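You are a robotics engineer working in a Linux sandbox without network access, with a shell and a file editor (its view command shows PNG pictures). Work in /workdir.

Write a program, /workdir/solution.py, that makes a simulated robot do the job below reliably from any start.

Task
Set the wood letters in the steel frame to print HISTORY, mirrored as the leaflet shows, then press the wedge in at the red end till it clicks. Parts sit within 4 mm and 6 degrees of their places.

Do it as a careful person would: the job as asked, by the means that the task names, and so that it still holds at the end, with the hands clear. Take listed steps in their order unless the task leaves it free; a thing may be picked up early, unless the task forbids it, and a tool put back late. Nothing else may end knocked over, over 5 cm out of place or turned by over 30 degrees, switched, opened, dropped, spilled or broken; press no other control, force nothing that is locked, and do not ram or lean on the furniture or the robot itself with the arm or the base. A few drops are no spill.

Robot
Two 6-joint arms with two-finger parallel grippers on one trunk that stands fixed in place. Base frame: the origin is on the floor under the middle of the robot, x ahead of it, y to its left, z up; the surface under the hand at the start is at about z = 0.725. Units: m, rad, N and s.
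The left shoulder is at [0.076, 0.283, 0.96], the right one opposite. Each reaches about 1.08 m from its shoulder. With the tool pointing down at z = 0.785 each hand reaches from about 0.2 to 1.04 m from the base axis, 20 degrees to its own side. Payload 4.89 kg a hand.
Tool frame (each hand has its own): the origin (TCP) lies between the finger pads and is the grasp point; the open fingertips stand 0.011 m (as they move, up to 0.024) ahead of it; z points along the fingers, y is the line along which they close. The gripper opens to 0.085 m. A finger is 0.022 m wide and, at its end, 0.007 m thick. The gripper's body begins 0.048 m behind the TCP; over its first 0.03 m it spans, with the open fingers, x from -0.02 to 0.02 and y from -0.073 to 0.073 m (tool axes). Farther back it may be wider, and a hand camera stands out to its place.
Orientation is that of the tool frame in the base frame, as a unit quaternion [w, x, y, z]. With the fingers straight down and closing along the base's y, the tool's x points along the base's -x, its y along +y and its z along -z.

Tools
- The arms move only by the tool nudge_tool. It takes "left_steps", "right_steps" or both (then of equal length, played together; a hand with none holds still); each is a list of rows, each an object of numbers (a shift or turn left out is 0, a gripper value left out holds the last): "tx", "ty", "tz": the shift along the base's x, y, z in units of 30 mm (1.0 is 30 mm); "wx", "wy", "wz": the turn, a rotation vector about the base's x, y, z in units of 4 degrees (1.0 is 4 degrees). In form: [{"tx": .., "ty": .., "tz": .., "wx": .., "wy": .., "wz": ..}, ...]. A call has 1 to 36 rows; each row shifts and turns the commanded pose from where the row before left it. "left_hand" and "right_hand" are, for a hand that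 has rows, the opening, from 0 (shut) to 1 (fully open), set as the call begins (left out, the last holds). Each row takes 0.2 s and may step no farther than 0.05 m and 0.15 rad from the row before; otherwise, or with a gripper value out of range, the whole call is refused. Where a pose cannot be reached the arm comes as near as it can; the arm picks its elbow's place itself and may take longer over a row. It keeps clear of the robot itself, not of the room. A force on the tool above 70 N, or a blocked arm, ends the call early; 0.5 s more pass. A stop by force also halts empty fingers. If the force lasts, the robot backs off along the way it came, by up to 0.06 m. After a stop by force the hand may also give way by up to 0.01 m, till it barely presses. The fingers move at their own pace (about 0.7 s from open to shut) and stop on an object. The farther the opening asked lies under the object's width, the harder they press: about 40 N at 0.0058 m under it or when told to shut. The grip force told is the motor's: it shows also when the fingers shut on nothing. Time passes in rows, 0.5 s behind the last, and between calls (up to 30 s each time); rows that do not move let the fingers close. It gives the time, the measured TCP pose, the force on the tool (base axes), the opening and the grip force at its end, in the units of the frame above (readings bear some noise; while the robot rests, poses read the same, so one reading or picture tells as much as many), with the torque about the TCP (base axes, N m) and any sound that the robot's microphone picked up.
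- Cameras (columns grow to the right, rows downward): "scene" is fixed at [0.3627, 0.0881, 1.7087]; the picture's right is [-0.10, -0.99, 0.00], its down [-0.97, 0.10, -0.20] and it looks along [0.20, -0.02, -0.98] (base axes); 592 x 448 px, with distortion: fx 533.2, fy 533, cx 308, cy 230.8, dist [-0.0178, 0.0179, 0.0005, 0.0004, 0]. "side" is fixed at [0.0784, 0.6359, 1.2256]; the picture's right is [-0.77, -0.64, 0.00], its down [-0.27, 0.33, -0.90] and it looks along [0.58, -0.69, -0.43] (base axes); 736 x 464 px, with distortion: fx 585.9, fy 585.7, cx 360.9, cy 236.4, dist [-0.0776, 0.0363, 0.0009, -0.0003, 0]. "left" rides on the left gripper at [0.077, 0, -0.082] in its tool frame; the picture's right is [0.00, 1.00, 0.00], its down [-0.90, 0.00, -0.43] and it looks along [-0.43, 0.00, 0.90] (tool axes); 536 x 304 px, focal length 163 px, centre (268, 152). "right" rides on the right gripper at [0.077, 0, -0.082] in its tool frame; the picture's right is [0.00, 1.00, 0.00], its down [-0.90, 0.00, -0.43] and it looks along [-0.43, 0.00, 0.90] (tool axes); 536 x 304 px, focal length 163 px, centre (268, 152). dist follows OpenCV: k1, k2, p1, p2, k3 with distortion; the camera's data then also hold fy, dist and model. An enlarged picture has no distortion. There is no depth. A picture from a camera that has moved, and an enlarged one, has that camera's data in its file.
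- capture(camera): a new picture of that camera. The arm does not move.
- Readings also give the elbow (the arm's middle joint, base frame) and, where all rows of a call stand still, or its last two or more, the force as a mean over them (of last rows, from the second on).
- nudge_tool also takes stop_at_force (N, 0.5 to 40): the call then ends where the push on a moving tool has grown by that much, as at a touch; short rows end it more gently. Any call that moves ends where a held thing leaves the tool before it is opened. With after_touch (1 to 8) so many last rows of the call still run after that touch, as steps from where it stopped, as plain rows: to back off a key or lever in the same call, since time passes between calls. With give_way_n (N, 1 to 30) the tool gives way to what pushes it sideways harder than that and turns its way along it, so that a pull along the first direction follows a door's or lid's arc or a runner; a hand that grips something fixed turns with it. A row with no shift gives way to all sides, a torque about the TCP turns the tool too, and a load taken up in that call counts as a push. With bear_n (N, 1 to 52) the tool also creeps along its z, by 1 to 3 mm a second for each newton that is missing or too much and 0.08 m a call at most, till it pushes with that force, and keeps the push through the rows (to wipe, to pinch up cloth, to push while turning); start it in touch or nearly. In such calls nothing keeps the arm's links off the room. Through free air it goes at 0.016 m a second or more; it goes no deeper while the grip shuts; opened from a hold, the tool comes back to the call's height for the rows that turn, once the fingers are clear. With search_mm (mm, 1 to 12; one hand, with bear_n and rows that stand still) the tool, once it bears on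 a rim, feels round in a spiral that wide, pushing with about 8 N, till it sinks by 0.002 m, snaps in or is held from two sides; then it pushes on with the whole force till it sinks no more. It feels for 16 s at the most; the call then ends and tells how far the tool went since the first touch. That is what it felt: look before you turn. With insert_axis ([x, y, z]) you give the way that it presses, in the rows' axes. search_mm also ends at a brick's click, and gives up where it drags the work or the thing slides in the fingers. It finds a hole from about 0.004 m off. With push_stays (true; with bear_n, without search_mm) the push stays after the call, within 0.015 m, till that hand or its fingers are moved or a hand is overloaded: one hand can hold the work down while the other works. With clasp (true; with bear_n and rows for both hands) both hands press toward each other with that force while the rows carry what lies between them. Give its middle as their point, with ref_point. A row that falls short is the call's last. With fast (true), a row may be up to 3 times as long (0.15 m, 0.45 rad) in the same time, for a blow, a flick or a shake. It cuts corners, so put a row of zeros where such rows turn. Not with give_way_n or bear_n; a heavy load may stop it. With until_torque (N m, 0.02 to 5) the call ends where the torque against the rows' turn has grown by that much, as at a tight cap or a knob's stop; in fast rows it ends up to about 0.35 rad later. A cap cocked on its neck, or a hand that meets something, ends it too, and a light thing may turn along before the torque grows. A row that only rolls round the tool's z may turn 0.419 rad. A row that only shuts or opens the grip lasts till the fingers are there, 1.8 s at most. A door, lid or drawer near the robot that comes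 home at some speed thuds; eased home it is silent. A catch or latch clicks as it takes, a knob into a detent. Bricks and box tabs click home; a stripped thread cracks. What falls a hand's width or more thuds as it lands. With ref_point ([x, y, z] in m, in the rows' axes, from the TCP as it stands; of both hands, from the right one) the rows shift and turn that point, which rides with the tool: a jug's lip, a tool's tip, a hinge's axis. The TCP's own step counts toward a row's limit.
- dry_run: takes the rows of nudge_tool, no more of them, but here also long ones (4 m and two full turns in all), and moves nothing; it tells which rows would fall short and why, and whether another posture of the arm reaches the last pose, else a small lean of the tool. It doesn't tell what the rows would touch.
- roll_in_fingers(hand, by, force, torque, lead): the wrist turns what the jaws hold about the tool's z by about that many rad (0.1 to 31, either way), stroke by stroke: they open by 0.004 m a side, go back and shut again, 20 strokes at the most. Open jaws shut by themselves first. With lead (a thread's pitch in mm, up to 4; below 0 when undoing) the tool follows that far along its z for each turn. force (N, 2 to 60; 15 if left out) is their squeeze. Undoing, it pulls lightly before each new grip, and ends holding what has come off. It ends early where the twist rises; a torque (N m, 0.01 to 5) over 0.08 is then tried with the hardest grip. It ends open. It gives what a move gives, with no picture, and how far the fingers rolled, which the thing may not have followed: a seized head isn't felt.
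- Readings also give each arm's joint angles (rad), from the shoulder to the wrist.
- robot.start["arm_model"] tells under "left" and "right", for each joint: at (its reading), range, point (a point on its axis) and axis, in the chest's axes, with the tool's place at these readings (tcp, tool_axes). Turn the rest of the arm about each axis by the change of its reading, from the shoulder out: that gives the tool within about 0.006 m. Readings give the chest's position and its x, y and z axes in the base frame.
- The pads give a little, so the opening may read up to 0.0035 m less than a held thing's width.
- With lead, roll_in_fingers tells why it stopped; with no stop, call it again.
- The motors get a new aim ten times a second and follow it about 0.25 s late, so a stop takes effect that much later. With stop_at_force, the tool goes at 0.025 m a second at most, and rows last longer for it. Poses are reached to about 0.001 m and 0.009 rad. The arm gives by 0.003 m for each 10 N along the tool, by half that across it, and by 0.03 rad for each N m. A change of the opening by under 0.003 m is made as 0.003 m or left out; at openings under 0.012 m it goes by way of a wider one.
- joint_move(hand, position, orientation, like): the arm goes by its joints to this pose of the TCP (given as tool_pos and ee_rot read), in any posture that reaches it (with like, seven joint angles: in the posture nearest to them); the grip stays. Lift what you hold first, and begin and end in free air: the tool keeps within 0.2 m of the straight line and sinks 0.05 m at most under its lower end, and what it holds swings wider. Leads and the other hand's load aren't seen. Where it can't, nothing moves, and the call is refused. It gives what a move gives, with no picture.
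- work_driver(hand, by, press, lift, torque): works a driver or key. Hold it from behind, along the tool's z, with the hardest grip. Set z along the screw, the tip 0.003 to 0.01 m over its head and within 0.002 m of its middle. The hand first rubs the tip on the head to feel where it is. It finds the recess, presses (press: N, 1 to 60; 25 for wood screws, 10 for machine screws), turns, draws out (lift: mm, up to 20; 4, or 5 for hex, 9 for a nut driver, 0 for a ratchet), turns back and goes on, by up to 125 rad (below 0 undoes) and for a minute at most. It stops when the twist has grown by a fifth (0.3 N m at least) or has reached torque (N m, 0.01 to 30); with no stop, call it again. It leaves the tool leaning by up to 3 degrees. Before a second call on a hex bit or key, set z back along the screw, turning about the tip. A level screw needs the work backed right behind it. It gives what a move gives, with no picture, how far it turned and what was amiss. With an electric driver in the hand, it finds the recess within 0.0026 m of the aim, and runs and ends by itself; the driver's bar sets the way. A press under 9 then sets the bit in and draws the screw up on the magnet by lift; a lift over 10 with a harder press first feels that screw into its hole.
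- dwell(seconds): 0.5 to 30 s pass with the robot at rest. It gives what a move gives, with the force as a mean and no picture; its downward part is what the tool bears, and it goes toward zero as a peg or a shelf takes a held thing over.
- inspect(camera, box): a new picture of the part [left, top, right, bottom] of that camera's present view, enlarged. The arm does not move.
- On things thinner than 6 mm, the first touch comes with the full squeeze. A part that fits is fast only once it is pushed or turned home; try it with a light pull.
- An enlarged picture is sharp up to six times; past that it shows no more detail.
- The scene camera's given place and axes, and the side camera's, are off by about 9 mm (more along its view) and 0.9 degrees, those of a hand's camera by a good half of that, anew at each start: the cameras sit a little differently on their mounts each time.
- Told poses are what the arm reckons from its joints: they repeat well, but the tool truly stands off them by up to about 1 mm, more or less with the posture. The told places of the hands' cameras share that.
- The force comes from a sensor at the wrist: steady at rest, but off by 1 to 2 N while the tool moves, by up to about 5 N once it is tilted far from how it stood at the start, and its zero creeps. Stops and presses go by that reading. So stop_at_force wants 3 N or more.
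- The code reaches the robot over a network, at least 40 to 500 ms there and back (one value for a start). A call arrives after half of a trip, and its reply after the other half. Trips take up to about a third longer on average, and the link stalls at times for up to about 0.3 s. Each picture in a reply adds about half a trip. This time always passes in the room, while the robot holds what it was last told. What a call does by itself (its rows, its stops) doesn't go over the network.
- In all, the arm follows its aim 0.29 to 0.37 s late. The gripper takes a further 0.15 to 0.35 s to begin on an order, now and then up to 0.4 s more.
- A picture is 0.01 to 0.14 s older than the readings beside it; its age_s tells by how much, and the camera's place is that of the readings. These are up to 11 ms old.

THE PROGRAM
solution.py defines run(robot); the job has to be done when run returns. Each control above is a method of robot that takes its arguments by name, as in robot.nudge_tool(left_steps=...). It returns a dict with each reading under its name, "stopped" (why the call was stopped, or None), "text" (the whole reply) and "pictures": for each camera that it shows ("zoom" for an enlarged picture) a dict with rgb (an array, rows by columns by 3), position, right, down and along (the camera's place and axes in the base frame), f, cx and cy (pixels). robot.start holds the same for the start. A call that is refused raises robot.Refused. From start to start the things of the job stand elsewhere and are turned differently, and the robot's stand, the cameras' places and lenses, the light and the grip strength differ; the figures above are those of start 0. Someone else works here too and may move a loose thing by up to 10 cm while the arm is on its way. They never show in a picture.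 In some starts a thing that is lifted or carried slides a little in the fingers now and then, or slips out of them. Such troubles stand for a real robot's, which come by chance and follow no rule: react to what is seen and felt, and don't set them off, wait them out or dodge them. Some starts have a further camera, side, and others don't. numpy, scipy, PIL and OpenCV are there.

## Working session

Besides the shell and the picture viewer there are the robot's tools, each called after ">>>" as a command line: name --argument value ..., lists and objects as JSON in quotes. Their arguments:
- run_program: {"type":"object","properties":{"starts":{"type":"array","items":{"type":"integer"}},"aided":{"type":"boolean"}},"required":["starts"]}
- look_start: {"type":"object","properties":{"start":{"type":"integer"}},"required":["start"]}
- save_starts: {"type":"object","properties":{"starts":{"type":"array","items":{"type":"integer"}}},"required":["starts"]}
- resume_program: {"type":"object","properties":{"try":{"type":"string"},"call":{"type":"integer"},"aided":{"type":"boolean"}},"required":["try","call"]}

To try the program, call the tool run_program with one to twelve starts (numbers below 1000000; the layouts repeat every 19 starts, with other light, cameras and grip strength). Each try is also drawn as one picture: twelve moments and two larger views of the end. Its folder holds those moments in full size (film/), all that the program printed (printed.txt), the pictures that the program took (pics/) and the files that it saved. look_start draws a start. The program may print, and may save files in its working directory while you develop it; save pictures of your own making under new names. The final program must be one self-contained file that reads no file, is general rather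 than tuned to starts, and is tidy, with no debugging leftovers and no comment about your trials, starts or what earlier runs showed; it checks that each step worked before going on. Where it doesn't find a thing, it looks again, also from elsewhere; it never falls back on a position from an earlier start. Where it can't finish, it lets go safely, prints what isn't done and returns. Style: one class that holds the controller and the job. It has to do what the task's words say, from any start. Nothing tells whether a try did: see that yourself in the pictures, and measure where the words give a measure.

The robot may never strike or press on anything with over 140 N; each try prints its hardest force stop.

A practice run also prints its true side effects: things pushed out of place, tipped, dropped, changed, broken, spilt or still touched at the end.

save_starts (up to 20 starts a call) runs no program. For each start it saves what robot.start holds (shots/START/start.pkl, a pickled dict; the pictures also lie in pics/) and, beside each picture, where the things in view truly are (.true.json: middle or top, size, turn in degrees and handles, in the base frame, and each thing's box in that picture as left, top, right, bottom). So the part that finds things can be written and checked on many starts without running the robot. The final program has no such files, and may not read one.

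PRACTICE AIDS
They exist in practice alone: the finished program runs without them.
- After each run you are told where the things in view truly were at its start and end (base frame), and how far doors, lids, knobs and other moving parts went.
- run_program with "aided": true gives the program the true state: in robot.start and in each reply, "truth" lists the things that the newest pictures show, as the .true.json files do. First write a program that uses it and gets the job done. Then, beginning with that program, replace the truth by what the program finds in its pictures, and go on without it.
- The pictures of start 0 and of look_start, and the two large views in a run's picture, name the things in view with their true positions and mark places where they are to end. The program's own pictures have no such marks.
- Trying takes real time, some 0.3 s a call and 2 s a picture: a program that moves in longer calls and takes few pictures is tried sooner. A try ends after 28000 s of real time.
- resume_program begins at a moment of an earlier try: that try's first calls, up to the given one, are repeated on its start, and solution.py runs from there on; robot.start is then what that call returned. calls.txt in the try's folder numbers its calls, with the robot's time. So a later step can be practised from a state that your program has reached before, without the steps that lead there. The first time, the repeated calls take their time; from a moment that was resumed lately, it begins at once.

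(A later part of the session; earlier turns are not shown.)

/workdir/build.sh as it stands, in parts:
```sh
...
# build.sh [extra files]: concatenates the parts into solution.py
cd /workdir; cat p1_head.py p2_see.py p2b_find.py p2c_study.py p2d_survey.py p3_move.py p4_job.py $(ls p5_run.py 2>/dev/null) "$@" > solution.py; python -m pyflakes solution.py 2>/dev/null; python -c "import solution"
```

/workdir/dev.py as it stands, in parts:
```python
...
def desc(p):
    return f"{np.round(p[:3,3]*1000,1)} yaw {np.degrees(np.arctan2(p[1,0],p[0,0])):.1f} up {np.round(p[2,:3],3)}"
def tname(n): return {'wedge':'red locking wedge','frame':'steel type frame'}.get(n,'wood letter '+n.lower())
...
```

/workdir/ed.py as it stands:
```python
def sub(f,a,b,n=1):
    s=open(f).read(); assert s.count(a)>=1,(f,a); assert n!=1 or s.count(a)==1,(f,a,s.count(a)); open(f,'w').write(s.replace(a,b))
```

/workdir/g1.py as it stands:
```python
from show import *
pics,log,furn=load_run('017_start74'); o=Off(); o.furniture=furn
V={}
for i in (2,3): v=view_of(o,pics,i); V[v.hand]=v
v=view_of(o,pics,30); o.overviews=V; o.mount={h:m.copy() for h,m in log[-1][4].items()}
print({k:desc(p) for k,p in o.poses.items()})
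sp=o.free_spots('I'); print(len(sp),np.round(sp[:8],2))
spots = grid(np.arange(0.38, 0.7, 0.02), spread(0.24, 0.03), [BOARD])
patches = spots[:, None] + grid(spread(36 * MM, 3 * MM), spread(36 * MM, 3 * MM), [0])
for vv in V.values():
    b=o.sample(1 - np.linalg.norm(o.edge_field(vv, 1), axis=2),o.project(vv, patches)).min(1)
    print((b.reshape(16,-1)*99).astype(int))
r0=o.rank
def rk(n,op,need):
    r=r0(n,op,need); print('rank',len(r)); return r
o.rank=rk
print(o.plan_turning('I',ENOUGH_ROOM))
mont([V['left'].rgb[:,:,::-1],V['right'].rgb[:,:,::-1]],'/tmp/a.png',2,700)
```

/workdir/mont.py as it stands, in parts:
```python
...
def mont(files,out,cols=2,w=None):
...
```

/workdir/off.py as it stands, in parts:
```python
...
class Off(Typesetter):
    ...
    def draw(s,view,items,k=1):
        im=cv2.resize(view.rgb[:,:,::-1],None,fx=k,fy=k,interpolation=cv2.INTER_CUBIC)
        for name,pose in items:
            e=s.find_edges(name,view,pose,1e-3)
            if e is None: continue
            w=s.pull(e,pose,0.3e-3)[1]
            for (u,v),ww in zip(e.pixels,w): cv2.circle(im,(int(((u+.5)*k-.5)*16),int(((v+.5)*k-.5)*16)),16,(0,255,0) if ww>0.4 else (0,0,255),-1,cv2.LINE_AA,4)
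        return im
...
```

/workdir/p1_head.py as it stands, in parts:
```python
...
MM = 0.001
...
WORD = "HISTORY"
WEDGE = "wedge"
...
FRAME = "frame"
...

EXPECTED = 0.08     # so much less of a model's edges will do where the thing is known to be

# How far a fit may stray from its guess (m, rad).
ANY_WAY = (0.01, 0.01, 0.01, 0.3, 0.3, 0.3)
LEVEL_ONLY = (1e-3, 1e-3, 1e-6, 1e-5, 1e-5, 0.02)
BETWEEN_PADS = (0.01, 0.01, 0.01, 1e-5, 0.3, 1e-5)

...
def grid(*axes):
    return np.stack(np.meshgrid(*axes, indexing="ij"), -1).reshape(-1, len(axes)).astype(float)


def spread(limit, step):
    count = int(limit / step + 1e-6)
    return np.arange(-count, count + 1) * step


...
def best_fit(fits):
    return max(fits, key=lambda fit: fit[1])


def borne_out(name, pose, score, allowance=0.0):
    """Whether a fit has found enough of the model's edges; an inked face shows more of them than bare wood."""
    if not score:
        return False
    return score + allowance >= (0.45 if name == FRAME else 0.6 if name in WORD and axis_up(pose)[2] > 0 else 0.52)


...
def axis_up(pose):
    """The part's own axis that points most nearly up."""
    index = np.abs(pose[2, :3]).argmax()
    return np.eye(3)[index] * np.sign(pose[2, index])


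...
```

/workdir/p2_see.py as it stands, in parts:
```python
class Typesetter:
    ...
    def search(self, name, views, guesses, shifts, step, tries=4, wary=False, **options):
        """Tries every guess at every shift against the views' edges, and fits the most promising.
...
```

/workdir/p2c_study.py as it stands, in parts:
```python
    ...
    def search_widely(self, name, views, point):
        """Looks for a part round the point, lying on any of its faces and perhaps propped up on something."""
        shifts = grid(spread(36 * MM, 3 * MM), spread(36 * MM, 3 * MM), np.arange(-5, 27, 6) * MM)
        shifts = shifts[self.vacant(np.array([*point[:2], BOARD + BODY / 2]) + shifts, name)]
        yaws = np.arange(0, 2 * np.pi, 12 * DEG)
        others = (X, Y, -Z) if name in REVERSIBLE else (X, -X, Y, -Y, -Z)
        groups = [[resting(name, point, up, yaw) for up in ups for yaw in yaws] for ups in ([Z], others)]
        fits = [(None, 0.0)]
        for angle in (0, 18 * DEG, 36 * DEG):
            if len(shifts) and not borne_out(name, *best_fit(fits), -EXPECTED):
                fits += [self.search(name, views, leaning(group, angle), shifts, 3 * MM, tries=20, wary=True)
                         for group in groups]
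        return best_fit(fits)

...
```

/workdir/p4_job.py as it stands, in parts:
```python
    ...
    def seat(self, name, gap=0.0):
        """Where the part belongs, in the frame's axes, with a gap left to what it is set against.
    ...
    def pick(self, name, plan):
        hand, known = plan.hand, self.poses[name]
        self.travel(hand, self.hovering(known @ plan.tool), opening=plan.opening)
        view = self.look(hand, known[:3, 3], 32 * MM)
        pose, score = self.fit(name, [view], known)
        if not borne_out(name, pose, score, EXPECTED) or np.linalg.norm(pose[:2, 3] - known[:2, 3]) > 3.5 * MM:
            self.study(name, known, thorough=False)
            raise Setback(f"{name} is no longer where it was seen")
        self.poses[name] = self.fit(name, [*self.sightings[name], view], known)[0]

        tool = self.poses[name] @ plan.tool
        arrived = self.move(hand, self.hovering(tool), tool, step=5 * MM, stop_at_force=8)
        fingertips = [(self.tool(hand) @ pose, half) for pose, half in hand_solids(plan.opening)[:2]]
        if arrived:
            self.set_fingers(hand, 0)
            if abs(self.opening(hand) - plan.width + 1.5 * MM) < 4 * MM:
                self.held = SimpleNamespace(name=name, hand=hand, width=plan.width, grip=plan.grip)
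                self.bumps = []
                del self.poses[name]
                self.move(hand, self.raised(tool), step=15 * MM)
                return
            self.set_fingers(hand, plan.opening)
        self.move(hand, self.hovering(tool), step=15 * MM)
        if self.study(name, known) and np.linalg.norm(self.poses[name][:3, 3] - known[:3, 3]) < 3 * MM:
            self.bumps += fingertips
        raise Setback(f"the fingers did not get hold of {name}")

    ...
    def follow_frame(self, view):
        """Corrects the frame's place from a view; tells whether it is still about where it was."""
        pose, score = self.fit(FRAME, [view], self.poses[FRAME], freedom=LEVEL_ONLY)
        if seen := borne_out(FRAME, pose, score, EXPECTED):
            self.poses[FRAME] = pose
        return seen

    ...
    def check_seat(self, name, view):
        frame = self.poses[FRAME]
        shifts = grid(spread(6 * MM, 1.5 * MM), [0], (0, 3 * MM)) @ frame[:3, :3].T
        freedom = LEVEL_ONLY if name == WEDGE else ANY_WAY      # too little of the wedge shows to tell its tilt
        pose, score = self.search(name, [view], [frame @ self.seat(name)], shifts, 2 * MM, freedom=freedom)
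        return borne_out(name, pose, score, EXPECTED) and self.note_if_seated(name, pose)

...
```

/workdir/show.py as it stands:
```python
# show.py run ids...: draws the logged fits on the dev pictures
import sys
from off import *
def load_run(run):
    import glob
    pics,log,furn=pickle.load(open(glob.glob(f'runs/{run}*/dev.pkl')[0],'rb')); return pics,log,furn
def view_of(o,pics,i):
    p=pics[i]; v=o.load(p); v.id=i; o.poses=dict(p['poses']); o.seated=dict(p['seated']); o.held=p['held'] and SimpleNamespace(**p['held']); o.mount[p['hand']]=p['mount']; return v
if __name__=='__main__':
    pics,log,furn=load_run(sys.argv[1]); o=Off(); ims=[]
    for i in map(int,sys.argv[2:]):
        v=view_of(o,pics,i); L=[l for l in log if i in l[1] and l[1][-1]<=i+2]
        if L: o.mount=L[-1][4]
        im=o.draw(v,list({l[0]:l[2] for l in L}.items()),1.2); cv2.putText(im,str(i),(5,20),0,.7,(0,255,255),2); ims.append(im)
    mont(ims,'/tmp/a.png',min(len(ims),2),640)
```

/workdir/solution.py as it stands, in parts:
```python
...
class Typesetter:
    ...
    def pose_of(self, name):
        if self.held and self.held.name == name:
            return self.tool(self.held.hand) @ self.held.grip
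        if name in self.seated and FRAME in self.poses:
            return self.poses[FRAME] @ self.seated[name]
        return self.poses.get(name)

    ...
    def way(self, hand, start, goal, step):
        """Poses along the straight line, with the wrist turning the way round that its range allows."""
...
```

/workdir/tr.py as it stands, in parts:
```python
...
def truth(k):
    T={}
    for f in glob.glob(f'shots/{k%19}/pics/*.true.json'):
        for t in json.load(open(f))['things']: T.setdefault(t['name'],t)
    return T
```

View /tmp/a.png

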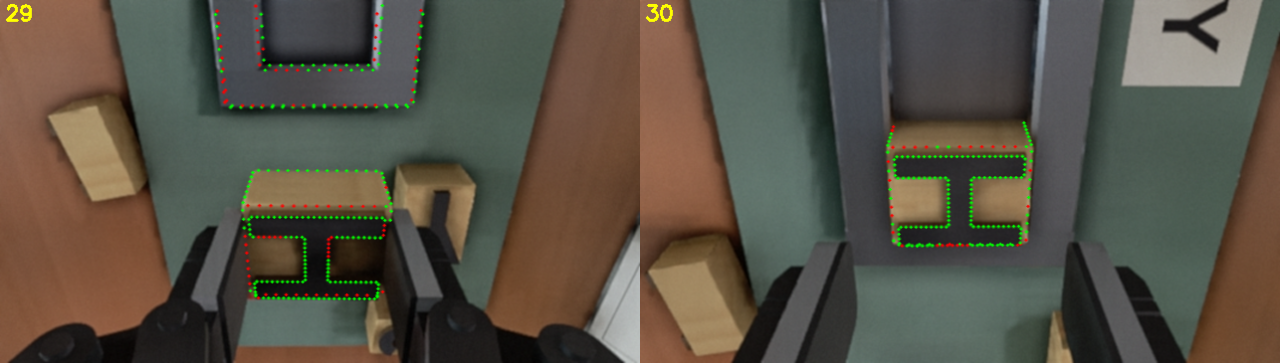

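```bash
cd /workdir && for s in 75 59 68; do echo == $s; awk '/PICK wedge/{f=1} f' runs/017_start$s/log.txt | grep -v "seat [HISTORY] \|search.*) [HISTORY] \|fit frame" | tail -$([ $s = 75 ] && echo 75 || echo 26) | cut -c1-150; done
```

```text
== 75
  #180 t=381 r x13 {'stop_at_force': 8} -> [476.6, -306.4, 758.4] F[1.5, -0.3, 0.2] w53.6 
  #181 t=383 r x1 {'right_hand': 0.0} -> [476.6, -306.4, 758.5] F[1.5, 0.1, 0.3] w40.0 
  #182 t=385 r x4 {} -> [476.3, -306.2, 815.0] F[1.6, -0.4, -0.9] w40.0 
  #183 t=388 r x10 {} -> [519.5, -239.8, 784.8] F[1.4, -0.1, 0.3] w40.0 
  #184 t=391 r x15 {'stop_at_force': 4} -> [519.0, -239.9, 764.3] F[1.1, -0.2, 0.6] w40.0 stopped in row 11 (right hand): the force on the tool change
  #185 t=392 r x1 {'right_hand': 0.612} -> [519.0, -239.9, 764.3] F[0.9, -0.4, 0.2] w51.6 
  #186 t=394 r x4 {} -> [519.6, -240.1, 815.0] F[0.5, -0.3, -0.5] w51.6 
IDENTIFY ['wedge'] [ 519. -240.  740.]
  #187 t=398 r x16 {'right_hand': 1.0} -> [519.5, -239.8, 819.8] F[1.2, 0.2, 0.4] w85.2 
  #189 t=402 r x15 {'right_hand': 1.0} -> [519.3, -239.9, 819.9] F[0.9, -0.5, 0.1] w85.2 
  #191 t=406 r x15 {'right_hand': 1.0} -> [519.1, -239.7, 820.1] F[1.3, -0.3, -0.2] w85.2 
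    search(1.5s) wedge v[57, 58, 59] 0.43 [ 518.3 -240.3  741.1] yaw 0.2 up [-0.029 -0.002  1.   ]
    search(3.1s) wedge v[57, 58, 59] 0.66 [ 519.2 -240.3  740.5] yaw 179.5 up [ 1.    -0.    -0.016]
  #193 t=414 r x16 {} -> [400.6, -479.9, 949.7] F[1.1, -0.1, 0.0] w85.2 
  #194 t=418 l x14 {'left_hand': 1.0} -> [579.6, 50.0, 825.4] F[0.2, -0.7, 1.7] w85.2 
  #196 t=420 l x2 {'left_hand': 1.0} -> [503.4, 48.1, 825.6] F[-0.1, -1.0, 2.1] w85.2 
  #198 t=421 l x2 {'left_hand': 1.0} -> [444.3, 46.3, 826.6] F[0.1, -0.4, 1.0] w85.2 
PICK wedge right merit 2.9 opening 54 width 40 [ 520.  -150.   741.2] yaw 30.0 up [0. 0. 1.]
  #200 t=425 l x13 {} -> [399.7, 480.7, 950.3] F[-0.6, -1.1, 0.4] w85.2 
  #201 t=428 r x8 {'right_hand': 0.635} -> [473.4, -240.9, 814.8] F[0.9, -0.1, 0.2] w54.4 
    fit wedge v[63] 0.71 [ 519.1 -240.   740.8] yaw 179.4 up [ 1.    -0.    -0.021]
    fit wedge v[57, 58, 59, 63] 0.68 [ 519.2 -240.2  740.7] yaw 172.2 up [ 1.    -0.003 -0.018]
  #203 t=432 r x14 {'stop_at_force': 8} -> [505.2, -240.5, 759.9] F[1.4, -0.2, -0.3] w54.4 
  #204 t=434 r x1 {'right_hand': 0.0} -> [505.3, -240.6, 760.2] F[1.3, -0.4, 0.0] w40.0 
  #205 t=435 r x4 {} -> [504.7, -240.6, 814.5] F[1.6, 0.2, -0.4] w40.0 
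  #206 t=439 r x14 {} -> [536.9, -139.9, 774.8] F[2.8, -1.6, 1.1] w40.0 
  #207 t=442 r x15 {'stop_at_force': 4} -> [537.2, -140.2, 754.7] F[2.3, -1.9, 1.8] w40.0 stopped in row 11 (right hand): the force on the tool change
  #208 t=443 r x1 {'right_hand': 0.612} -> [537.2, -140.1, 754.7] F[2.5, -1.7, 1.1] w51.6 
  #209 t=445 r x5 {} -> [589.7, -109.9, 789.5] F[2.2, -1.6, 0.9] w51.6 
IDENTIFY ['wedge'] [ 520. -150.  740.]
  #210 t=449 r x16 {'right_hand': 1.0} -> [519.5, -150.3, 821.0] F[1.5, -0.3, 0.3] w85.2 
  #212 t=453 r x15 {'right_hand': 1.0} -> [519.4, -150.3, 820.8] F[1.5, -0.7, 0.6] w85.2 
  #214 t=457 r x15 {'right_hand': 1.0} -> [519.5, -150.4, 820.8] F[1.3, -0.1, 0.1] w85.2 
    search(1.8s) wedge v[64, 65, 66] 0.65 [ 520.2 -149.9  741.1] yaw -148.8 up [-0.013 -0.     1.   ]
    search(3.9s) wedge v[64, 65, 66] 0.49 [ 520.  -149.9  746.2] yaw 31.1 up [-0.014  0.005 -1.   ]
  #216 t=467 r x15 {} -> [398.4, -480.7, 950.3] F[1.4, 0.4, 0.0] w85.2 
  #217 t=470 l x14 {'left_hand': 1.0} -> [580.1, 50.0, 825.1] F[-0.7, -0.7, 1.2] w85.2 
  #219 t=472 l x2 {'left_hand': 1.0} -> [504.7, 48.7, 825.5] F[0.5, -1.0, 1.0] w85.2 
  #221 t=473 l x2 {'left_hand': 1.0} -> [444.7, 46.3, 826.5] F[1.0, -0.7, 0.6] w85.2 
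PICK wedge right merit 4.2 opening 54 width 40 
  #223 t=477 l x13 {} -> [399.9, 480.4, 950.0] F[0.2, -0.3, 0.8] w85.2 
  #224 t=480 r x10 {'right_hand': 0.635} -> [515.8, -152.2, 814.5] F[0.8, -0.6, -0.2] w54.4 
    fit wedge v[70] 0.76 [ 520.5 -149.7  740.8] yaw -148.9 up [-0.     0.001  1.   ]
    fit wedge v[64, 65, 66, 70] 0.68 [ 520.1 -149.9  741.3] yaw -148.8 up [0.007 0.    1.   ]
  #226 t=484 r x11 {'stop_at_force': 8} -> [517.6, -152.0, 765.1] F[1.2, -0.1, 0.3] w54.4 
  #227 t=486 r x1 {'right_hand': 0.0} -> [517.5, -152.0, 765.2] F[1.4, -0.1, 0.2] w40.0 
  #228 t=487 r x4 {} -> [517.4, -151.1, 815.5] F[0.9, 0.2, -0.2] w40.0 
  #229 t=489 r x6 {} -> [469.2, 47.2, 814.5] F[1.8, -0.3, -0.3] w40.0 
    search(0.1s) wedge v[71] 0.65 [472.4  47.3 789.5] yaw 1.9 up [-0.017  0.002  1.   ]
    grip change [-0.3 -0.1  1.2] [ 0.   0.7 -0. ]
  #231 t=491 r x3 {} -> [415.4, 42.9, 803.6] F[1.3, -0.2, 0.1] w40.0 
  #232 t=494 r x8 {'stop_at_force': 14} -> [414.8, 43.6, 772.4] F[0.6, 2.7, 1.1] w40.0 
  #233 t=495 r x3 {'stop_at_force': 8} -> [414.5, 43.6, 772.7] F[3.9, 1.9, 0.1] w40.0 
  #234 t=496 r x1 {'right_hand': 0.553} -> [412.9, 43.5, 772.4] F[0.4, -0.6, 0.2] w46.8 
  #235 t=498 r x3 {} -> [412.5, 42.5, 815.1] F[1.3, -0.2, -0.4] w46.8 
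    search(0.0s) wedge v[72] 0.72 [416.7  44.5 749.4] yaw 2.7 up [-0.007  0.003  1.   ]
    seat wedge True [-0.2  0.6  3. ] [-0.   0.   0.3]
  #237 t=502 r x14 {} -> [400.1, -480.8, 949.6] F[0.5, 0.4, -0.1] w46.8 
  #238 t=505 l x12 {'left_hand': 0.0} -> [416.8, 42.8, 815.2] F[-0.2, -0.2, 0.5] w0.0 
  #240 t=509 l x14 {'stop_at_force': 4} -> [417.7, 44.9, 780.8] F[0.4, -1.8, 1.2] w0.0 stopped in row 14 (left hand): the force on the tool changed by
  #241 t=511 l x8 {'bear_n': 5} -> [418.0, 44.8, 780.6] F[-0.1, -0.5, 5.9] w0.0 
  #242 t=512 l x2 {'bear_n': 5} -> [417.5, 44.8, 780.7] F[1.2, -0.7, 3.7] w0.0 
  #243 t=515 l x8 {'bear_n': 12} -> [417.7, 44.5, 778.9] F[-1.7, 0.6, 11.5] w0.0 
  #244 t=517 l x8 {'bear_n': 20} -> [417.1, 45.0, 775.8] F[-4.0, 2.4, 21.9] w0.0 
     TEXT heard: snap
  #245 t=520 l x13 {} -> [416.3, 45.1, 798.1] F[0.7, 0.0, 0.7] w0.0 
  #246 t=522 l x2 {} -> [418.4, 44.8, 815.5] F[-0.3, -0.5, 0.6] w0.0 
  #247 t=523 l x5 {'left_hand': 1.0} -> [580.8, 49.1, 825.0] F[-0.1, -1.8, 1.2] w85.2 
  #249 t=525 l x2 {'left_hand': 1.0} -> [503.9, 47.3, 825.7] F[0.7, -0.6, 0.9] w85.2 
  #251 t=526 l x2 {'left_hand': 1.0} -> [431.9, 45.9, 826.7] F[0.1, -1.0, 1.2] w85.2 
    search(0.0s) wedge v[76] 0.61 [417.8  44.2 746.4] yaw 2.2 up [-0.007  0.003  1.   ]
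    seat wedge True [ 0.3 -0.2  0. ] [-0.   0.   0.1]
HISTORY is set and the wedge has clicked home.
  #253 t=530 l x13 {} -> [398.4, 479.0, 950.5] F[0.7, -1.3, 0.4] w85.2 
SUM cpu 121
== 59
    grip change [0.  0.1 1.3] [ 0.   0.9 -0. ]
  #187 t=399 r x3 {} -> [466.0, -15.4, 803.7] F[0.1, -0.2, 0.3] w39.9 
  #188 t=401 r x8 {'stop_at_force': 14} -> [465.7, -15.9, 772.4] F[-1.3, 0.4, 0.3] w39.9 
  #189 t=402 r x3 {'stop_at_force': 8} -> [464.5, -16.6, 773.1] F[3.8, 3.6, 0.3] w39.9 
  #190 t=404 r x1 {'right_hand': 0.553} -> [464.7, -16.5, 773.2] F[0.1, -0.4, 0.3] w46.8 
  #191 t=405 r x3 {} -> [462.6, -17.4, 815.5] F[0.1, -0.3, 0.2] w46.8 
    search(0.0s) wedge v[61] 0.74 [466.4 -16.1 749.5] yaw 19.4 up [-0.01  -0.011  1.   ]
    seat wedge True [-0.2 -0.6  3. ] [-0.  -0.   0.1]
  #193 t=409 r x13 {} -> [400.3, -480.0, 950.6] F[0.2, -0.3, 0.3] w46.8 
  #194 t=412 l x13 {'left_hand': 0.0} -> [464.8, -15.8, 813.7] F[-0.1, 0.4, -0.1] w0.0 
  #196 t=416 l x14 {'stop_at_force': 4} -> [467.4, -14.4, 780.6] F[0.3, 0.1, 1.5] w0.0 stopped in row 14 (left hand): the force on the tool changed by
  #197 t=418 l x8 {'bear_n': 5} -> [467.5, -14.5, 780.4] F[-0.3, 0.4, 4.9] w0.0 
  #198 t=419 l x2 {'bear_n': 5} -> [467.2, -14.6, 780.4] F[0.6, 0.8, 5.0] w0.0 
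  #199 t=421 l x8 {'bear_n': 12} -> [467.1, -14.8, 780.2] F[0.1, 2.3, 12.0] w0.0 
  #200 t=424 l x8 {'bear_n': 20} -> [467.1, -14.3, 779.4] F[-0.8, 0.9, 21.2] w0.0 
     TEXT heard: snap
  #201 t=427 l x13 {} -> [465.7, -14.2, 800.6] F[1.2, -0.2, -0.3] w0.0 
  #202 t=428 l x2 {} -> [467.4, -14.9, 814.9] F[0.4, 0.1, -0.8] w0.0 
  #203 t=430 l x5 {'left_hand': 1.0} -> [622.1, 39.2, 824.9] F[-0.3, -0.2, 0.7] w85.2 
  #205 t=431 l x2 {'left_hand': 1.0} -> [548.2, 13.5, 825.6] F[0.8, -0.5, -0.3] w85.2 
  #207 t=432 l x2 {'left_hand': 1.0} -> [480.7, -11.0, 826.2] F[0.5, 0.0, -0.3] w85.2 
    search(0.0s) wedge v[65] 0.44 [466.9 -16.3 746.5] yaw 19.4 up [-0.01  -0.011  1.   ]
    seat wedge True [ 0.2 -0.2 -0. ] [-0.  -0.   0.1]
HISTORY is set and the wedge has clicked home.
  #209 t=436 l x13 {} -> [399.4, 479.6, 949.7] F[0.6, -0.2, -0.6] w85.2 
SUM cpu 106
== 68
  #163 t=313 r x1 {} -> [614.6, -5.9, 801.7] F[0.6, -0.1, -0.1] w40.3 
  #164 t=315 r x8 {'stop_at_force': 14} -> [615.2, -5.6, 771.3] F[-0.5, 0.4, 3.0] w40.3 
  #165 t=316 r x2 {'stop_at_force': 8} -> [615.7, -5.5, 771.4] F[-2.5, 1.0, 1.3] w40.3 
  #166 t=318 r x1 {'right_hand': 0.553} -> [616.5, -5.6, 771.3] F[0.4, 0.0, -0.2] w46.7 
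  #167 t=319 r x3 {} -> [616.4, -5.6, 814.6] F[0.0, 0.1, -1.0] w46.7 
    search(0.0s) wedge v[50] 0.70 [612.1  -6.5 748.9] yaw -175.1 up [-0. -0.  1.]
    seat wedge True [1.1 0.1 3. ] [-0.  -0.   0.3]
  #169 t=322 r x11 {'right_hand': 0.0} -> [613.4, -6.4, 814.7] F[0.1, 0.0, -0.2] w0.0 
  #171 t=326 r x14 {'stop_at_force': 4} -> [613.5, -6.6, 780.6] F[-0.3, 0.2, 1.1] w0.0 stopped in row 14 (right hand): the force on the tool changed b
  #172 t=328 r x8 {'bear_n': 5} -> [613.6, -6.4, 780.4] F[-1.8, -1.1, 6.7] w0.0 
  #173 t=330 r x2 {'bear_n': 5} -> [613.6, -6.4, 780.5] F[-1.6, -1.0, 4.8] w0.0 
  #174 t=332 r x8 {'bear_n': 12} -> [613.7, -6.2, 780.3] F[-3.8, -2.0, 13.1] w0.0 
  #175 t=334 r x8 {'bear_n': 20} -> [613.7, -6.3, 780.1] F[-3.8, -0.3, 19.3] w0.0 
  #176 t=337 r x8 {'bear_n': 28} -> [614.0, -6.0, 780.2] F[-6.1, -1.7, 27.8] w0.0 
  #177 t=339 r x8 {'bear_n': 36} -> [614.0, -6.2, 779.2] F[-8.0, -2.7, 34.9] w0.0 
     TEXT heard: snap
  #178 t=343 r x13 {} -> [613.2, -7.5, 792.8] F[-0.3, -0.2, -0.4] w0.0 
  #179 t=344 r x2 {} -> [613.8, -5.6, 814.8] F[0.0, -0.2, -0.6] w0.0 
  #180 t=346 r x5 {'right_hand': 1.0} -> [448.5, -19.8, 825.6] F[0.3, 0.4, -0.1] w85.1 
  #182 t=347 r x2 {'right_hand': 1.0} -> [526.4, -11.9, 826.0] F[-0.2, 0.3, -0.4] w85.1 
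  #184 t=349 r x2 {'right_hand': 1.0} -> [600.1, -5.5, 826.4] F[-0.2, 0.2, 0.1] w85.1 
    search(0.0s) wedge v[54] 0.49 [613.5  -5.5 745.9] yaw -175.4 up [-0. -0.  1.]
    seat wedge True [ 0.4 -0.2  0. ] [ 0.   0.  -0.2]
HISTORY is set and the wedge has clicked home.
  #186 t=353 r x16 {} -> [399.4, -481.1, 950.6] F[0.3, 0.0, 0.0] w85.1 
SUM cpu 33
```

```bash
cd /workdir && grep -h "search.*frame" runs/01[127]*/log.txt | cut -c1-120; grep -h "seat [HISTORY] True" runs/017*/log.txt | tr -d '[]' | awk '{n++; a+=$4; b+=$5; c+=$6; aa+=$4*$4; bb+=$5*$5; cc+=$6*$6} END {print n,a/n,b/n,c/n,sqrt(aa/n-a*a/n/n),sqrt(bb/n-b*b/n/n),sqrt(cc/n-c*c/n/n)}'; cat > w5.py <<'EOF'
from show import *
ims=[]
for run,i in (('017_start59',65),('017_start68',54),('017_start75',76),('017_start59',61)):
    pics,log,furn=load_run(run); o=Off(); v=view_of(o,pics,i); o.mount={h:m.copy() for h,m in log[-1][4].items()}
    q=[l for l in log if l[1]==[i] and l[0]=='wedge'][-1][2]
    for fr in (LEVEL_ONLY,(1e-3,1e-3,2e-3,1e-5,1e-5,0.02)):
        shifts = grid(spread(6 * MM, 1.5 * MM), [0], (-1.5*MM,0,1.5*MM, 3 * MM)) @ o.poses[FRAME][:3, :3].T
        r=o.search('wedge',[v],[o.poses[FRAME]@o.seat('wedge')],shifts,2*MM,freedom=fr); print(run,i,desc(r[0]),round(r[1],2))
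    ims.append(o.draw(v,[('wedge',r[0])],1.2))
mont(ims,'/tmp/a.png',2,640)
EOF
python w5.py
```

```text
    search(0.5s) frame v[14, 15] 0.67 [601.7  42.9 730.8] yaw -89.7 up [0.001 0.004 1.   ]
    search(0.5s) frame v[69, 70] 0.62 [601.5  42.8 730.8] yaw -89.8 up [0.003 0.005 1.   ]
    search(0.7s) frame v[14, 15] 0.61 [558.7  17.  731.9] yaw 19.0 up [ 0.001 -0.011  1.   ]
    search(0.5s) frame v[14, 15] 0.70 [511.8  11.9 731.5] yaw -138.6 up [-0. -0.  1.]
    search(0.5s) frame v[14, 15] 0.68 [551.3  -8.4 731.7] yaw -89.0 up [0.001 0.013 1.   ]
    search(0.5s) frame v[31, 32] 0.63 [515.1  48.4 732.6] yaw 1.4 up [ 0.004 -0.003  1.   ]
    search(0.6s) frame v[15, 16] 0.57 [558.   16.1 731.4] yaw 19.2 up [-0.01  -0.011  1.   ]
    search(0.7s) frame v[14, 15] 0.66 [517.2 -12.3 731.6] yaw -175.4 up [-0. -0.  1.]
    search(0.7s) frame v[14, 15] 0.65 [552.4  -7.2 732.3] yaw -90.0 up [0.    0.008 1.   ]
    search(0.7s) frame v[14, 15] 0.66 [513.7  48.2 731.5] yaw 1.7 up [-0.007  0.003  1.   ]
99 -0.166667 0.124242 -0.0727273 0.678233 0.524374 1.10232
017_start59 65 [466.9 -16.3 746.6] yaw 19.4 up [-0.01  -0.011  1.   ] 0.44
017_start59 65 [466.9 -16.3 746.5] yaw 19.5 up [-0.01  -0.011  1.   ] 0.47
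017_start68 54 [613.4  -4.7 744.4] yaw -175.3 up [-0. -0.  1.] 0.47
017_start68 54 [613.6  -5.2 745.4] yaw -175.5 up [-0. -0.  1.] 0.58
017_start75 76 [417.8  44.2 746.4] yaw 2.1 up [-0.007  0.003  1.   ] 0.6
017_start75 76 [417.8  44.4 746.8] yaw 2.1 up [-0.007  0.003  1.   ] 0.63
017_start59 61 [466.4 -16.1 749.5] yaw 19.4 up [-0.01  -0.011  1.   ] 0.74
017_start59 61 [466.6 -16.1 749.2] yaw 19.4 up [-0.01  -0.011  1.   ] 0.74
```

View /tmp/a.png

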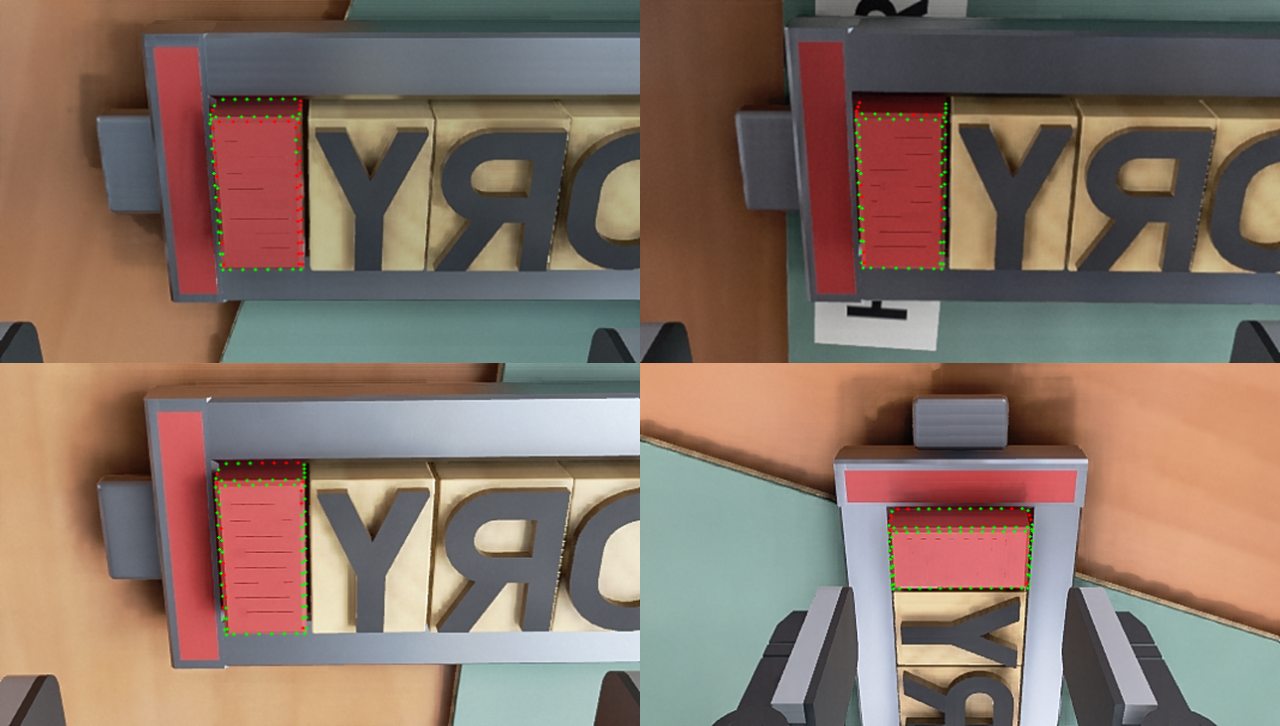

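```bash
cd /workdir && python - <<'EOF'
from ed import sub
sub('p1_head.py','''def borne_out(name, pose, score, allowance=0.0):
    """Whether a fit has found enough of the model's edges; an inked face shows more of them than bare wood."""
    if not score:
        return False
    return score + allowance >= (0.45 if name == FRAME else 0.6 if name in WORD and axis_up(pose)[2] > 0 else 0.52)
''','''def borne_out(name, pose, score, expected=False):
    """Whether a fit has found enough of the model's edges; fewer will do where the thing is known to be."""
    inked = score > 0 and name in WORD and axis_up(pose)[2] > 0
    anywhere, where_expected = (0.45, 0.37) if name == FRAME else (0.6, 0.46) if inked else (0.52, 0.38)
    return score >= (where_expected if expected else anywhere)
''')
sub('p1_head.py','''EXPECTED = 0.08     # so much less of a model's edges will do where the thing is known to be

''','')
sub('p1_head.py','''LEVEL_ONLY = (1e-3, 1e-3, 1e-6, 1e-5, 1e-5, 0.02)
''','''SAME_LEVEL = (1e-3, 1e-3, 1e-6, 1e-5, 1e-5, 0.02)
SAME_TILT = (1e-3, 1e-3, 2e-3, 1e-5, 1e-5, 0.02)
''')
sub('p2c_study.py','''            if len(shifts) and not borne_out(name, *best_fit(fits), -EXPECTED):
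''','''            pose, score = best_fit(fits)
            if len(shifts) and not borne_out(name, pose, score - 0.08):
''')
sub('p4_job.py','score, EXPECTED)','score, expected=True)',4)
sub('p4_job.py','freedom=LEVEL_ONLY)','freedom=SAME_LEVEL)')
sub('p4_job.py','freedom = LEVEL_ONLY if name == WEDGE else ANY_WAY      #','freedom = SAME_TILT if name == WEDGE else ANY_WAY       #')
sub('p4_job.py','[0], (0, 3 * MM)) @ frame','[0], np.arange(-1.5, 4, 1.5) * MM) @ frame')
EOF
cat > fault.py <<'EOF'

import zlib
class Faulty(Dev):
    P=0.4
    def __init__(s,r):
        super().__init__(r); s.rng=np.random.default_rng(zlib.crc32(np.asarray(r.start['pictures']['left']['rgb']).tobytes())); s.armed=None; s.drops=0
    def pick(s,name,plan):
        s.armed=None; super().pick(name,plan)
        if s.drops<4 and s.rng.random()<s.P: s.armed=[int(s.rng.choice([0,0,0,1])),s.rng.choice([s.rng.random(),s.rng.uniform(.7,1)])]
    def move(s,hand,*goals,**k):
        if s.held and s.armed and s.held.hand==hand:
            if s.armed[0]==0:
                frac=s.armed[1]; s.armed=None; s.drops+=1
                w=s.way(hand,s.aim[hand],goals[-1],0.02); mid=w[min(int(frac*len(w)),len(w)-1)]
                super().move(hand,mid); print('SUM DROP',s.held.name,desc(s.pose_of(s.held.name)))
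                s.robot.nudge_tool(**{hand+'_steps':[{}]*3,hand+'_hand':0.62}); s.robot.nudge_tool(**{hand+'_steps':[{}]*3,hand+'_hand':0.0})
                return super().move(hand,s.aim[hand])
            s.armed[0]-=1
        return super().move(hand,*goals,**k)
    def accept(s,name,*a):
        r=super().accept(name,*a); t=s.robot.truth.get(tname(name))
        if s.drops and t: print('    accept',name,r,'truth',t['centre'],t['yaw'],t.get('tilt'))
        return r
Dev=Faulty
EOF
./build.sh dev.py fault.py && grep -n "EXPECTED\|LEVEL_ONLY" solution.py; python g1.py 2>&1 | tail -3
```

```text
  File "<string>", line 932, in travel
  File "<string>", line 898, in move
AttributeError: 'types.SimpleNamespace' object has no attribute 'nudge_tool'
```

>>> run_program --starts '[93,42,46,51]' --aided true

```text
start 93: the program ran to its end; ended at 597 s after 304 calls; force stops 0; side effects: none; picture: runs/018_start93/film.png
truly, at the start (base frame, m): steel type frame middle [0.552, 0.0, 0.738], turned -90.0 degrees; wood letter h middle [0.465, 0.18, 0.741], turned 155.0 degrees; wood letter i middle [0.459, -0.153, 0.734], turned -169.0 degrees; wood letter s middle [0.6, -0.25, 0.743], turned -95.0 degrees; wood letter t middle [0.661, 0.17, 0.74], turned 143.0 degrees; wood letter o middle [0.6, 0.246, 0.743], turned 0.0 degrees; wood letter r middle [0.518, 0.247, 0.743], turned 90.0 degrees; wood letter y middle [0.602, -0.182, 0.743], turned 180.0 degrees; red locking wedge middle [0.533, -0.213, 0.741], turned 93.0 degrees; wood type board middle [0.56, 0.0, 0.728], turned -90.0 degrees; pocket diary middle [0.727, 0.376, 0.733], turned -75.0 degrees; blue folder middle [0.865, -0.439, 0.986], turned -89.0 degrees; stack of papers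 middle [0.865, -0.436, 0.973], turned -90.0 degrees; black folder middle [0.867, -0.434, 0.96], turned -90.0 degrees; stack of papers middle [0.865, -0.436, 0.947], turned -91.0 degrees; black folder middle [0.865, -0.435, 0.933], turned -91.0 degrees
truly, at the end (base frame, m): steel type frame middle [0.556, 0.001, 0.738], turned -92.0 degrees; wood letter h middle [0.554, -0.099, 0.747], turned 88.0 degrees; wood letter i middle [0.554, -0.074, 0.747], turned 88.0 degrees; wood letter s middle [0.555, -0.053, 0.747], turned 88.0 degrees; wood letter t middle [0.555, -0.028, 0.747], turned -92.0 degrees; wood letter o middle [0.557, 0.002, 0.747], turned -92.0 degrees; wood letter r middle [0.557, 0.034, 0.747], turned -92.0 degrees; wood letter y middle [0.558, 0.064, 0.747], turned -92.0 degrees; red locking wedge middle [0.559, 0.09, 0.745], turned -92.0 degrees; in tray middle [0.57, -0.462, 0.747], turned -90.0 degrees; mouse mat middle [0.4, 0.735, 0.726], turned -58.0 degrees; pocket diary middle [0.727, 0.376, 0.733], turned -75.0 degrees
truly, parts that move: disc player play key slides from 0 (shut) to 2 (open) mm: -0 at the start, -0 to -0 on the way, -0 at the end; disc player lid turns from 0 (shut) to 75 (open) degrees: -0 at the start, -0 to -0 on the way, -0 at the end
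SUM DROP H [532.  -82.9 791.3] yaw -77.8 up [0.015 0.051 0.999]
Trying again: H slipped out of the fingers.
Trying again: I slipped out of the fingers.
Trying again: I is not seen in its place.
Trying again: wedge is not seen in its place.
Trying again: I is not seen in its place.
Trying again: I is not seen in its place.
Trying again: I is not seen in its place.
Trying again: I is not seen in its place.
Trying again: I is not seen in its place.
Trying again: I is not seen in its place.
HISTORY is set and the wedge has clicked home.
SUM cpu 59

start 42: the program ran to its end; ended at 823 s after 349 calls; force stops 0; side effects: none; picture: runs/018_start42/film.png
truly, at the start (base frame, m): steel type frame middle [0.606, 0.097, 0.738], turned 177.0 degrees; wood letter h middle [0.59, 0.226, 0.743], turned -125.0 degrees; wood letter i middle [0.602, -0.109, 0.743], turned -148.0 degrees; wood letter s middle [0.65, -0.2, 0.743], turned -95.0 degrees; wood letter t middle [0.729, 0.172, 0.737], turned 90.0 degrees; wood letter o middle [0.631, 0.294, 0.743], turned -23.0 degrees; wood letter r middle [0.546, 0.289, 0.743], turned -4.0 degrees; wood letter y middle [0.652, -0.132, 0.743], turned 180.0 degrees; red locking wedge middle [0.549, -0.233, 0.741], turned 42.0 degrees; pocket diary middle [0.772, 0.471, 0.733], turned -109.0 degrees; disc player play key middle [0.931, 0.285, 0.765], slid to -0.0 (shut 0.0, open 0.002); folded glasses middle [0.98, 0.405, 0.787], turned -60.0 degrees; disc player lid middle [0.983, 0.405, 0.76], turned to -0.0 degrees (shut 0.0, open 75.0); disc player middle [0.988, 0.365, 0.744], turned -88.0 degrees; wood type leaflet middle [0.869, 0.016, 0.858], turned -91.0 degrees; wood type board middle [0.61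, 0.05, 0.728], turned -90.0 degrees
truly, at the end (base frame, m): steel type frame middle [0.607, 0.097, 0.738], turned 177.0 degrees; wood letter h middle [0.507, 0.103, 0.747], turned 176.0 degrees; wood letter i middle [0.532, 0.102, 0.747], turned -4.0 degrees; wood letter s middle [0.553, 0.1, 0.747], turned -4.0 degrees; wood letter t middle [0.578, 0.099, 0.747], turned 176.0 degrees; wood letter o middle [0.608, 0.097, 0.747], turned -4.0 degrees; wood letter r middle [0.64, 0.095, 0.747], turned 176.0 degrees; wood letter y middle [0.669, 0.094, 0.747], turned 176.0 degrees; red locking wedge middle [0.695, 0.092, 0.745], turned 177.0 degrees; in tray middle [0.62, -0.412, 0.747], turned -90.0 degrees; mouse mat middle [0.45, 0.785, 0.726], turned -58.0 degrees; computer mouse middle [0.465, 0.795, 0.746], turned -40.0 degrees; pocket diary middle [0.772, 0.471, 0.733], turned -109.0 degrees
truly, parts that move: disc player play key slides from 0 (shut) to 2 (open) mm: -0 at the start, -0 to -0 on the way, -0 at the end; disc player lid turns from 0 (shut) to 75 (open) degrees: -0 at the start, -0 to -0 on the way, -0 at the end; radio tuning dial turns from 0 (shut) to 280 (open) degrees: 35 at the start, 35 to 35 on the way, 35 at the end; radio volume dial turns from 0 (shut) to 240 (open) degrees: 0 at the start, 0 to 0 on the way, 0 at the end
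SUM DROP H [508.3 103.3 776. ] yaw 176.6 up [-0.004 -0.003  1.   ]
Trying again: H slipped out of the fingers.
SUM DROP I [534.3 101.1 776. ] yaw 176.4 up [-0.003 -0.003  1.   ]
Trying again: I slipped out of the fingers.
SUM DROP T [596.5 104.9 791. ] yaw 168.7 up [0.004 0.    1.   ]
Trying again: T slipped out of the fingers.
SUM DROP T [459.4 209.7 734.7] yaw 179.9 up [0.021 0.001 1.   ]
Trying again: the frame or the letters in it are not where they were.
HISTORY is set and the wedge has clicked home.
SUM cpu 233

start 46: the program ran to its end; ended at 524 s after 243 calls; force stops 0; side effects: none; picture: runs/018_start46/film.png
truly, at the start (base frame, m): steel type frame middle [0.535, 0.032, 0.738], turned 144.0 degrees; wood letter h middle [0.47, 0.18, 0.742], turned 135.0 degrees; wood letter i middle [0.521, -0.199, 0.743], turned -81.0 degrees; wood letter s middle [0.6, -0.25, 0.743], turned -95.0 degrees; wood letter t middle [0.661, 0.22, 0.737], turned -173.0 degrees; wood letter o middle [0.636, 0.285, 0.742], turned -24.0 degrees; wood letter r middle [0.549, 0.268, 0.743], turned -158.0 degrees; wood letter y middle [0.602, -0.182, 0.743], turned 180.0 degrees; red locking wedge middle [0.535, -0.29, 0.739], turned -147.0 degrees; pocket diary middle [0.686, 0.427, 0.733], turned -81.0 degrees; wood type board middle [0.56, 0.0, 0.728], turned -90.0 degrees; wood type leaflet middle [0.808, -0.067, 0.858], turned -83.0 degrees; disc player play key middle [0.881, 0.235, 0.765], slid to -0.0 (shut 0.0, open 0.002); folded glasses middle [0.93, 0.355, 0.787], turned -60.0 degrees; in tray middle [0.57, -0.462, 0.747], turned -90.0 degrees; disc player lid middle [0.933, 0.355, 0.76], turned to -0.0 degrees (shut 0.0, open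 75.0)
truly, at the end (base frame, m): steel type frame middle [0.536, 0.032, 0.738], turned 144.0 degrees; wood letter h middle [0.455, 0.091, 0.747], turned 144.0 degrees; wood letter i middle [0.476, 0.076, 0.747], turned -37.0 degrees; wood letter s middle [0.493, 0.063, 0.747], turned -37.0 degrees; wood letter t middle [0.513, 0.049, 0.747], turned 143.0 degrees; wood letter o middle [0.537, 0.031, 0.747], turned -37.0 degrees; wood letter r middle [0.563, 0.012, 0.747], turned 143.0 degrees; wood letter y middle [0.587, -0.006, 0.747], turned 143.0 degrees; red locking wedge middle [0.608, -0.021, 0.745], turned -36.0 degrees; in tray middle [0.57, -0.462, 0.747], turned -90.0 degrees; computer mouse middle [0.415, 0.745, 0.746], turned -40.0 degrees; mouse mat middle [0.4, 0.735, 0.726], turned -58.0 degrees; pocket diary middle [0.686, 0.427, 0.733], turned -81.0 degrees
truly, parts that move: disc player play key slides from 0 (shut) to 2 (open) mm: -0 at the start, -0 to -0 on the way, -0 at the end; disc player lid turns from 0 (shut) to 75 (open) degrees: -0 at the start, -0 to -0 on the way, -0 at the end; radio volume dial turns from 0 (shut) to 240 (open) degrees: 0 at the start, 0 to 0 on the way, 0 at the end
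SUM DROP I [477.8  74.  777.2] yaw 143.9 up [0.005 0.005 1.   ]
Trying again: I slipped out of the fingers.
SUM DROP O [538.1  29.4 791.3] yaw 143.4 up [0.001 0.004 1.   ]
Trying again: O slipped out of the fingers.
SUM DROP O [539.2  29.7 789.1] yaw 143.3 up [0.004 0.008 1.   ]
Trying again: O slipped out of the fingers.
SUM DROP R [550.6 228.2 790.8] yaw -168.1 up [0.002 0.002 1.   ]
Trying again: R slipped out of the fingers.
HISTORY is set and the wedge has clicked home.
SUM cpu 74

start 51: the program ran to its end; ended at 959 s after 393 calls; force stops 0; side effects: none; picture: runs/018_start51/film.png
truly, at the start (base frame, m): steel type frame middle [0.607, 0.054, 0.738], turned -16.0 degrees; wood letter h middle [0.558, 0.195, 0.743], turned -176.0 degrees; wood letter i middle [0.516, -0.133, 0.741], turned 64.0 degrees; wood letter s middle [0.65, -0.25, 0.743], turned -95.0 degrees; wood letter t middle [0.729, 0.172, 0.737], turned 156.0 degrees; wood letter o middle [0.675, 0.272, 0.743], turned -32.0 degrees; wood letter r middle [0.568, 0.247, 0.743], turned 90.0 degrees; wood letter y middle [0.652, -0.182, 0.743], turned -180.0 degrees; red locking wedge middle [0.586, -0.238, 0.741], turned -173.0 degrees; wood type board middle [0.61, 0.0, 0.728], turned -90.0 degrees; pocket diary middle [0.776, 0.373, 0.733], turned -93.0 degrees; in tray middle [0.62, -0.462, 0.747], turned -90.0 degrees
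truly, at the end (base frame, m): steel type frame middle [0.607, 0.054, 0.738], turned -16.0 degrees; wood letter h middle [0.703, 0.026, 0.747], turned -16.0 degrees; wood letter i middle [0.679, 0.034, 0.747], turned 164.0 degrees; wood letter s middle [0.659, 0.04, 0.747], turned 164.0 degrees; wood letter t middle [0.635, 0.046, 0.747], turned -16.0 degrees; wood letter o middle [0.606, 0.055, 0.747], turned -16.0 degrees; wood letter r middle [0.575, 0.063, 0.747], turned -16.0 degrees; wood letter y middle [0.547, 0.072, 0.747], turned -16.0 degrees; red locking wedge middle [0.522, 0.079, 0.745], turned 164.0 degrees; in tray middle [0.62, -0.462, 0.747], turned -90.0 degrees; mouse mat middle [0.45, 0.735, 0.726], turned -58.0 degrees; computer mouse middle [0.465, 0.745, 0.746], turned -40.0 degrees; pocket diary middle [0.776, 0.373, 0.733], turned -93.0 degrees
truly, parts that move: disc player play key slides from 0 (shut) to 2 (open) mm: -0 at the start, -0 to -0 on the way, -0 at the end; disc player lid turns from 0 (shut) to 75 (open) degrees: -0 at the start, -0 to -0 on the way, -0 at the end
SUM DROP I [ 546.9 -111.6  792.7] yaw 53.4 up [ 0.119 -0.15   0.981]
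Trying again: I slipped out of the fingers.
SUM DROP I [701.3  -3.3 790.8] yaw -6.7 up [-0.006  0.006  1.   ]
Trying again: I slipped out of the fingers.
SUM DROP I [534.  -90.3 774.2] yaw 25.7 up [0.734 0.243 0.635]
Trying again: I slipped out of the fingers.
SUM DROP I [ 365.5 -112.8  763.4] yaw -33.3 up [ 0.115 -0.236  0.965]
Trying again: I slipped out of the fingers.
Trying again: the frame or the letters in it are not where they were.
Trying again: the frame or the letters in it are not where they were.
HISTORY is set and the wedge has clicked home.
SUM cpu 246
```

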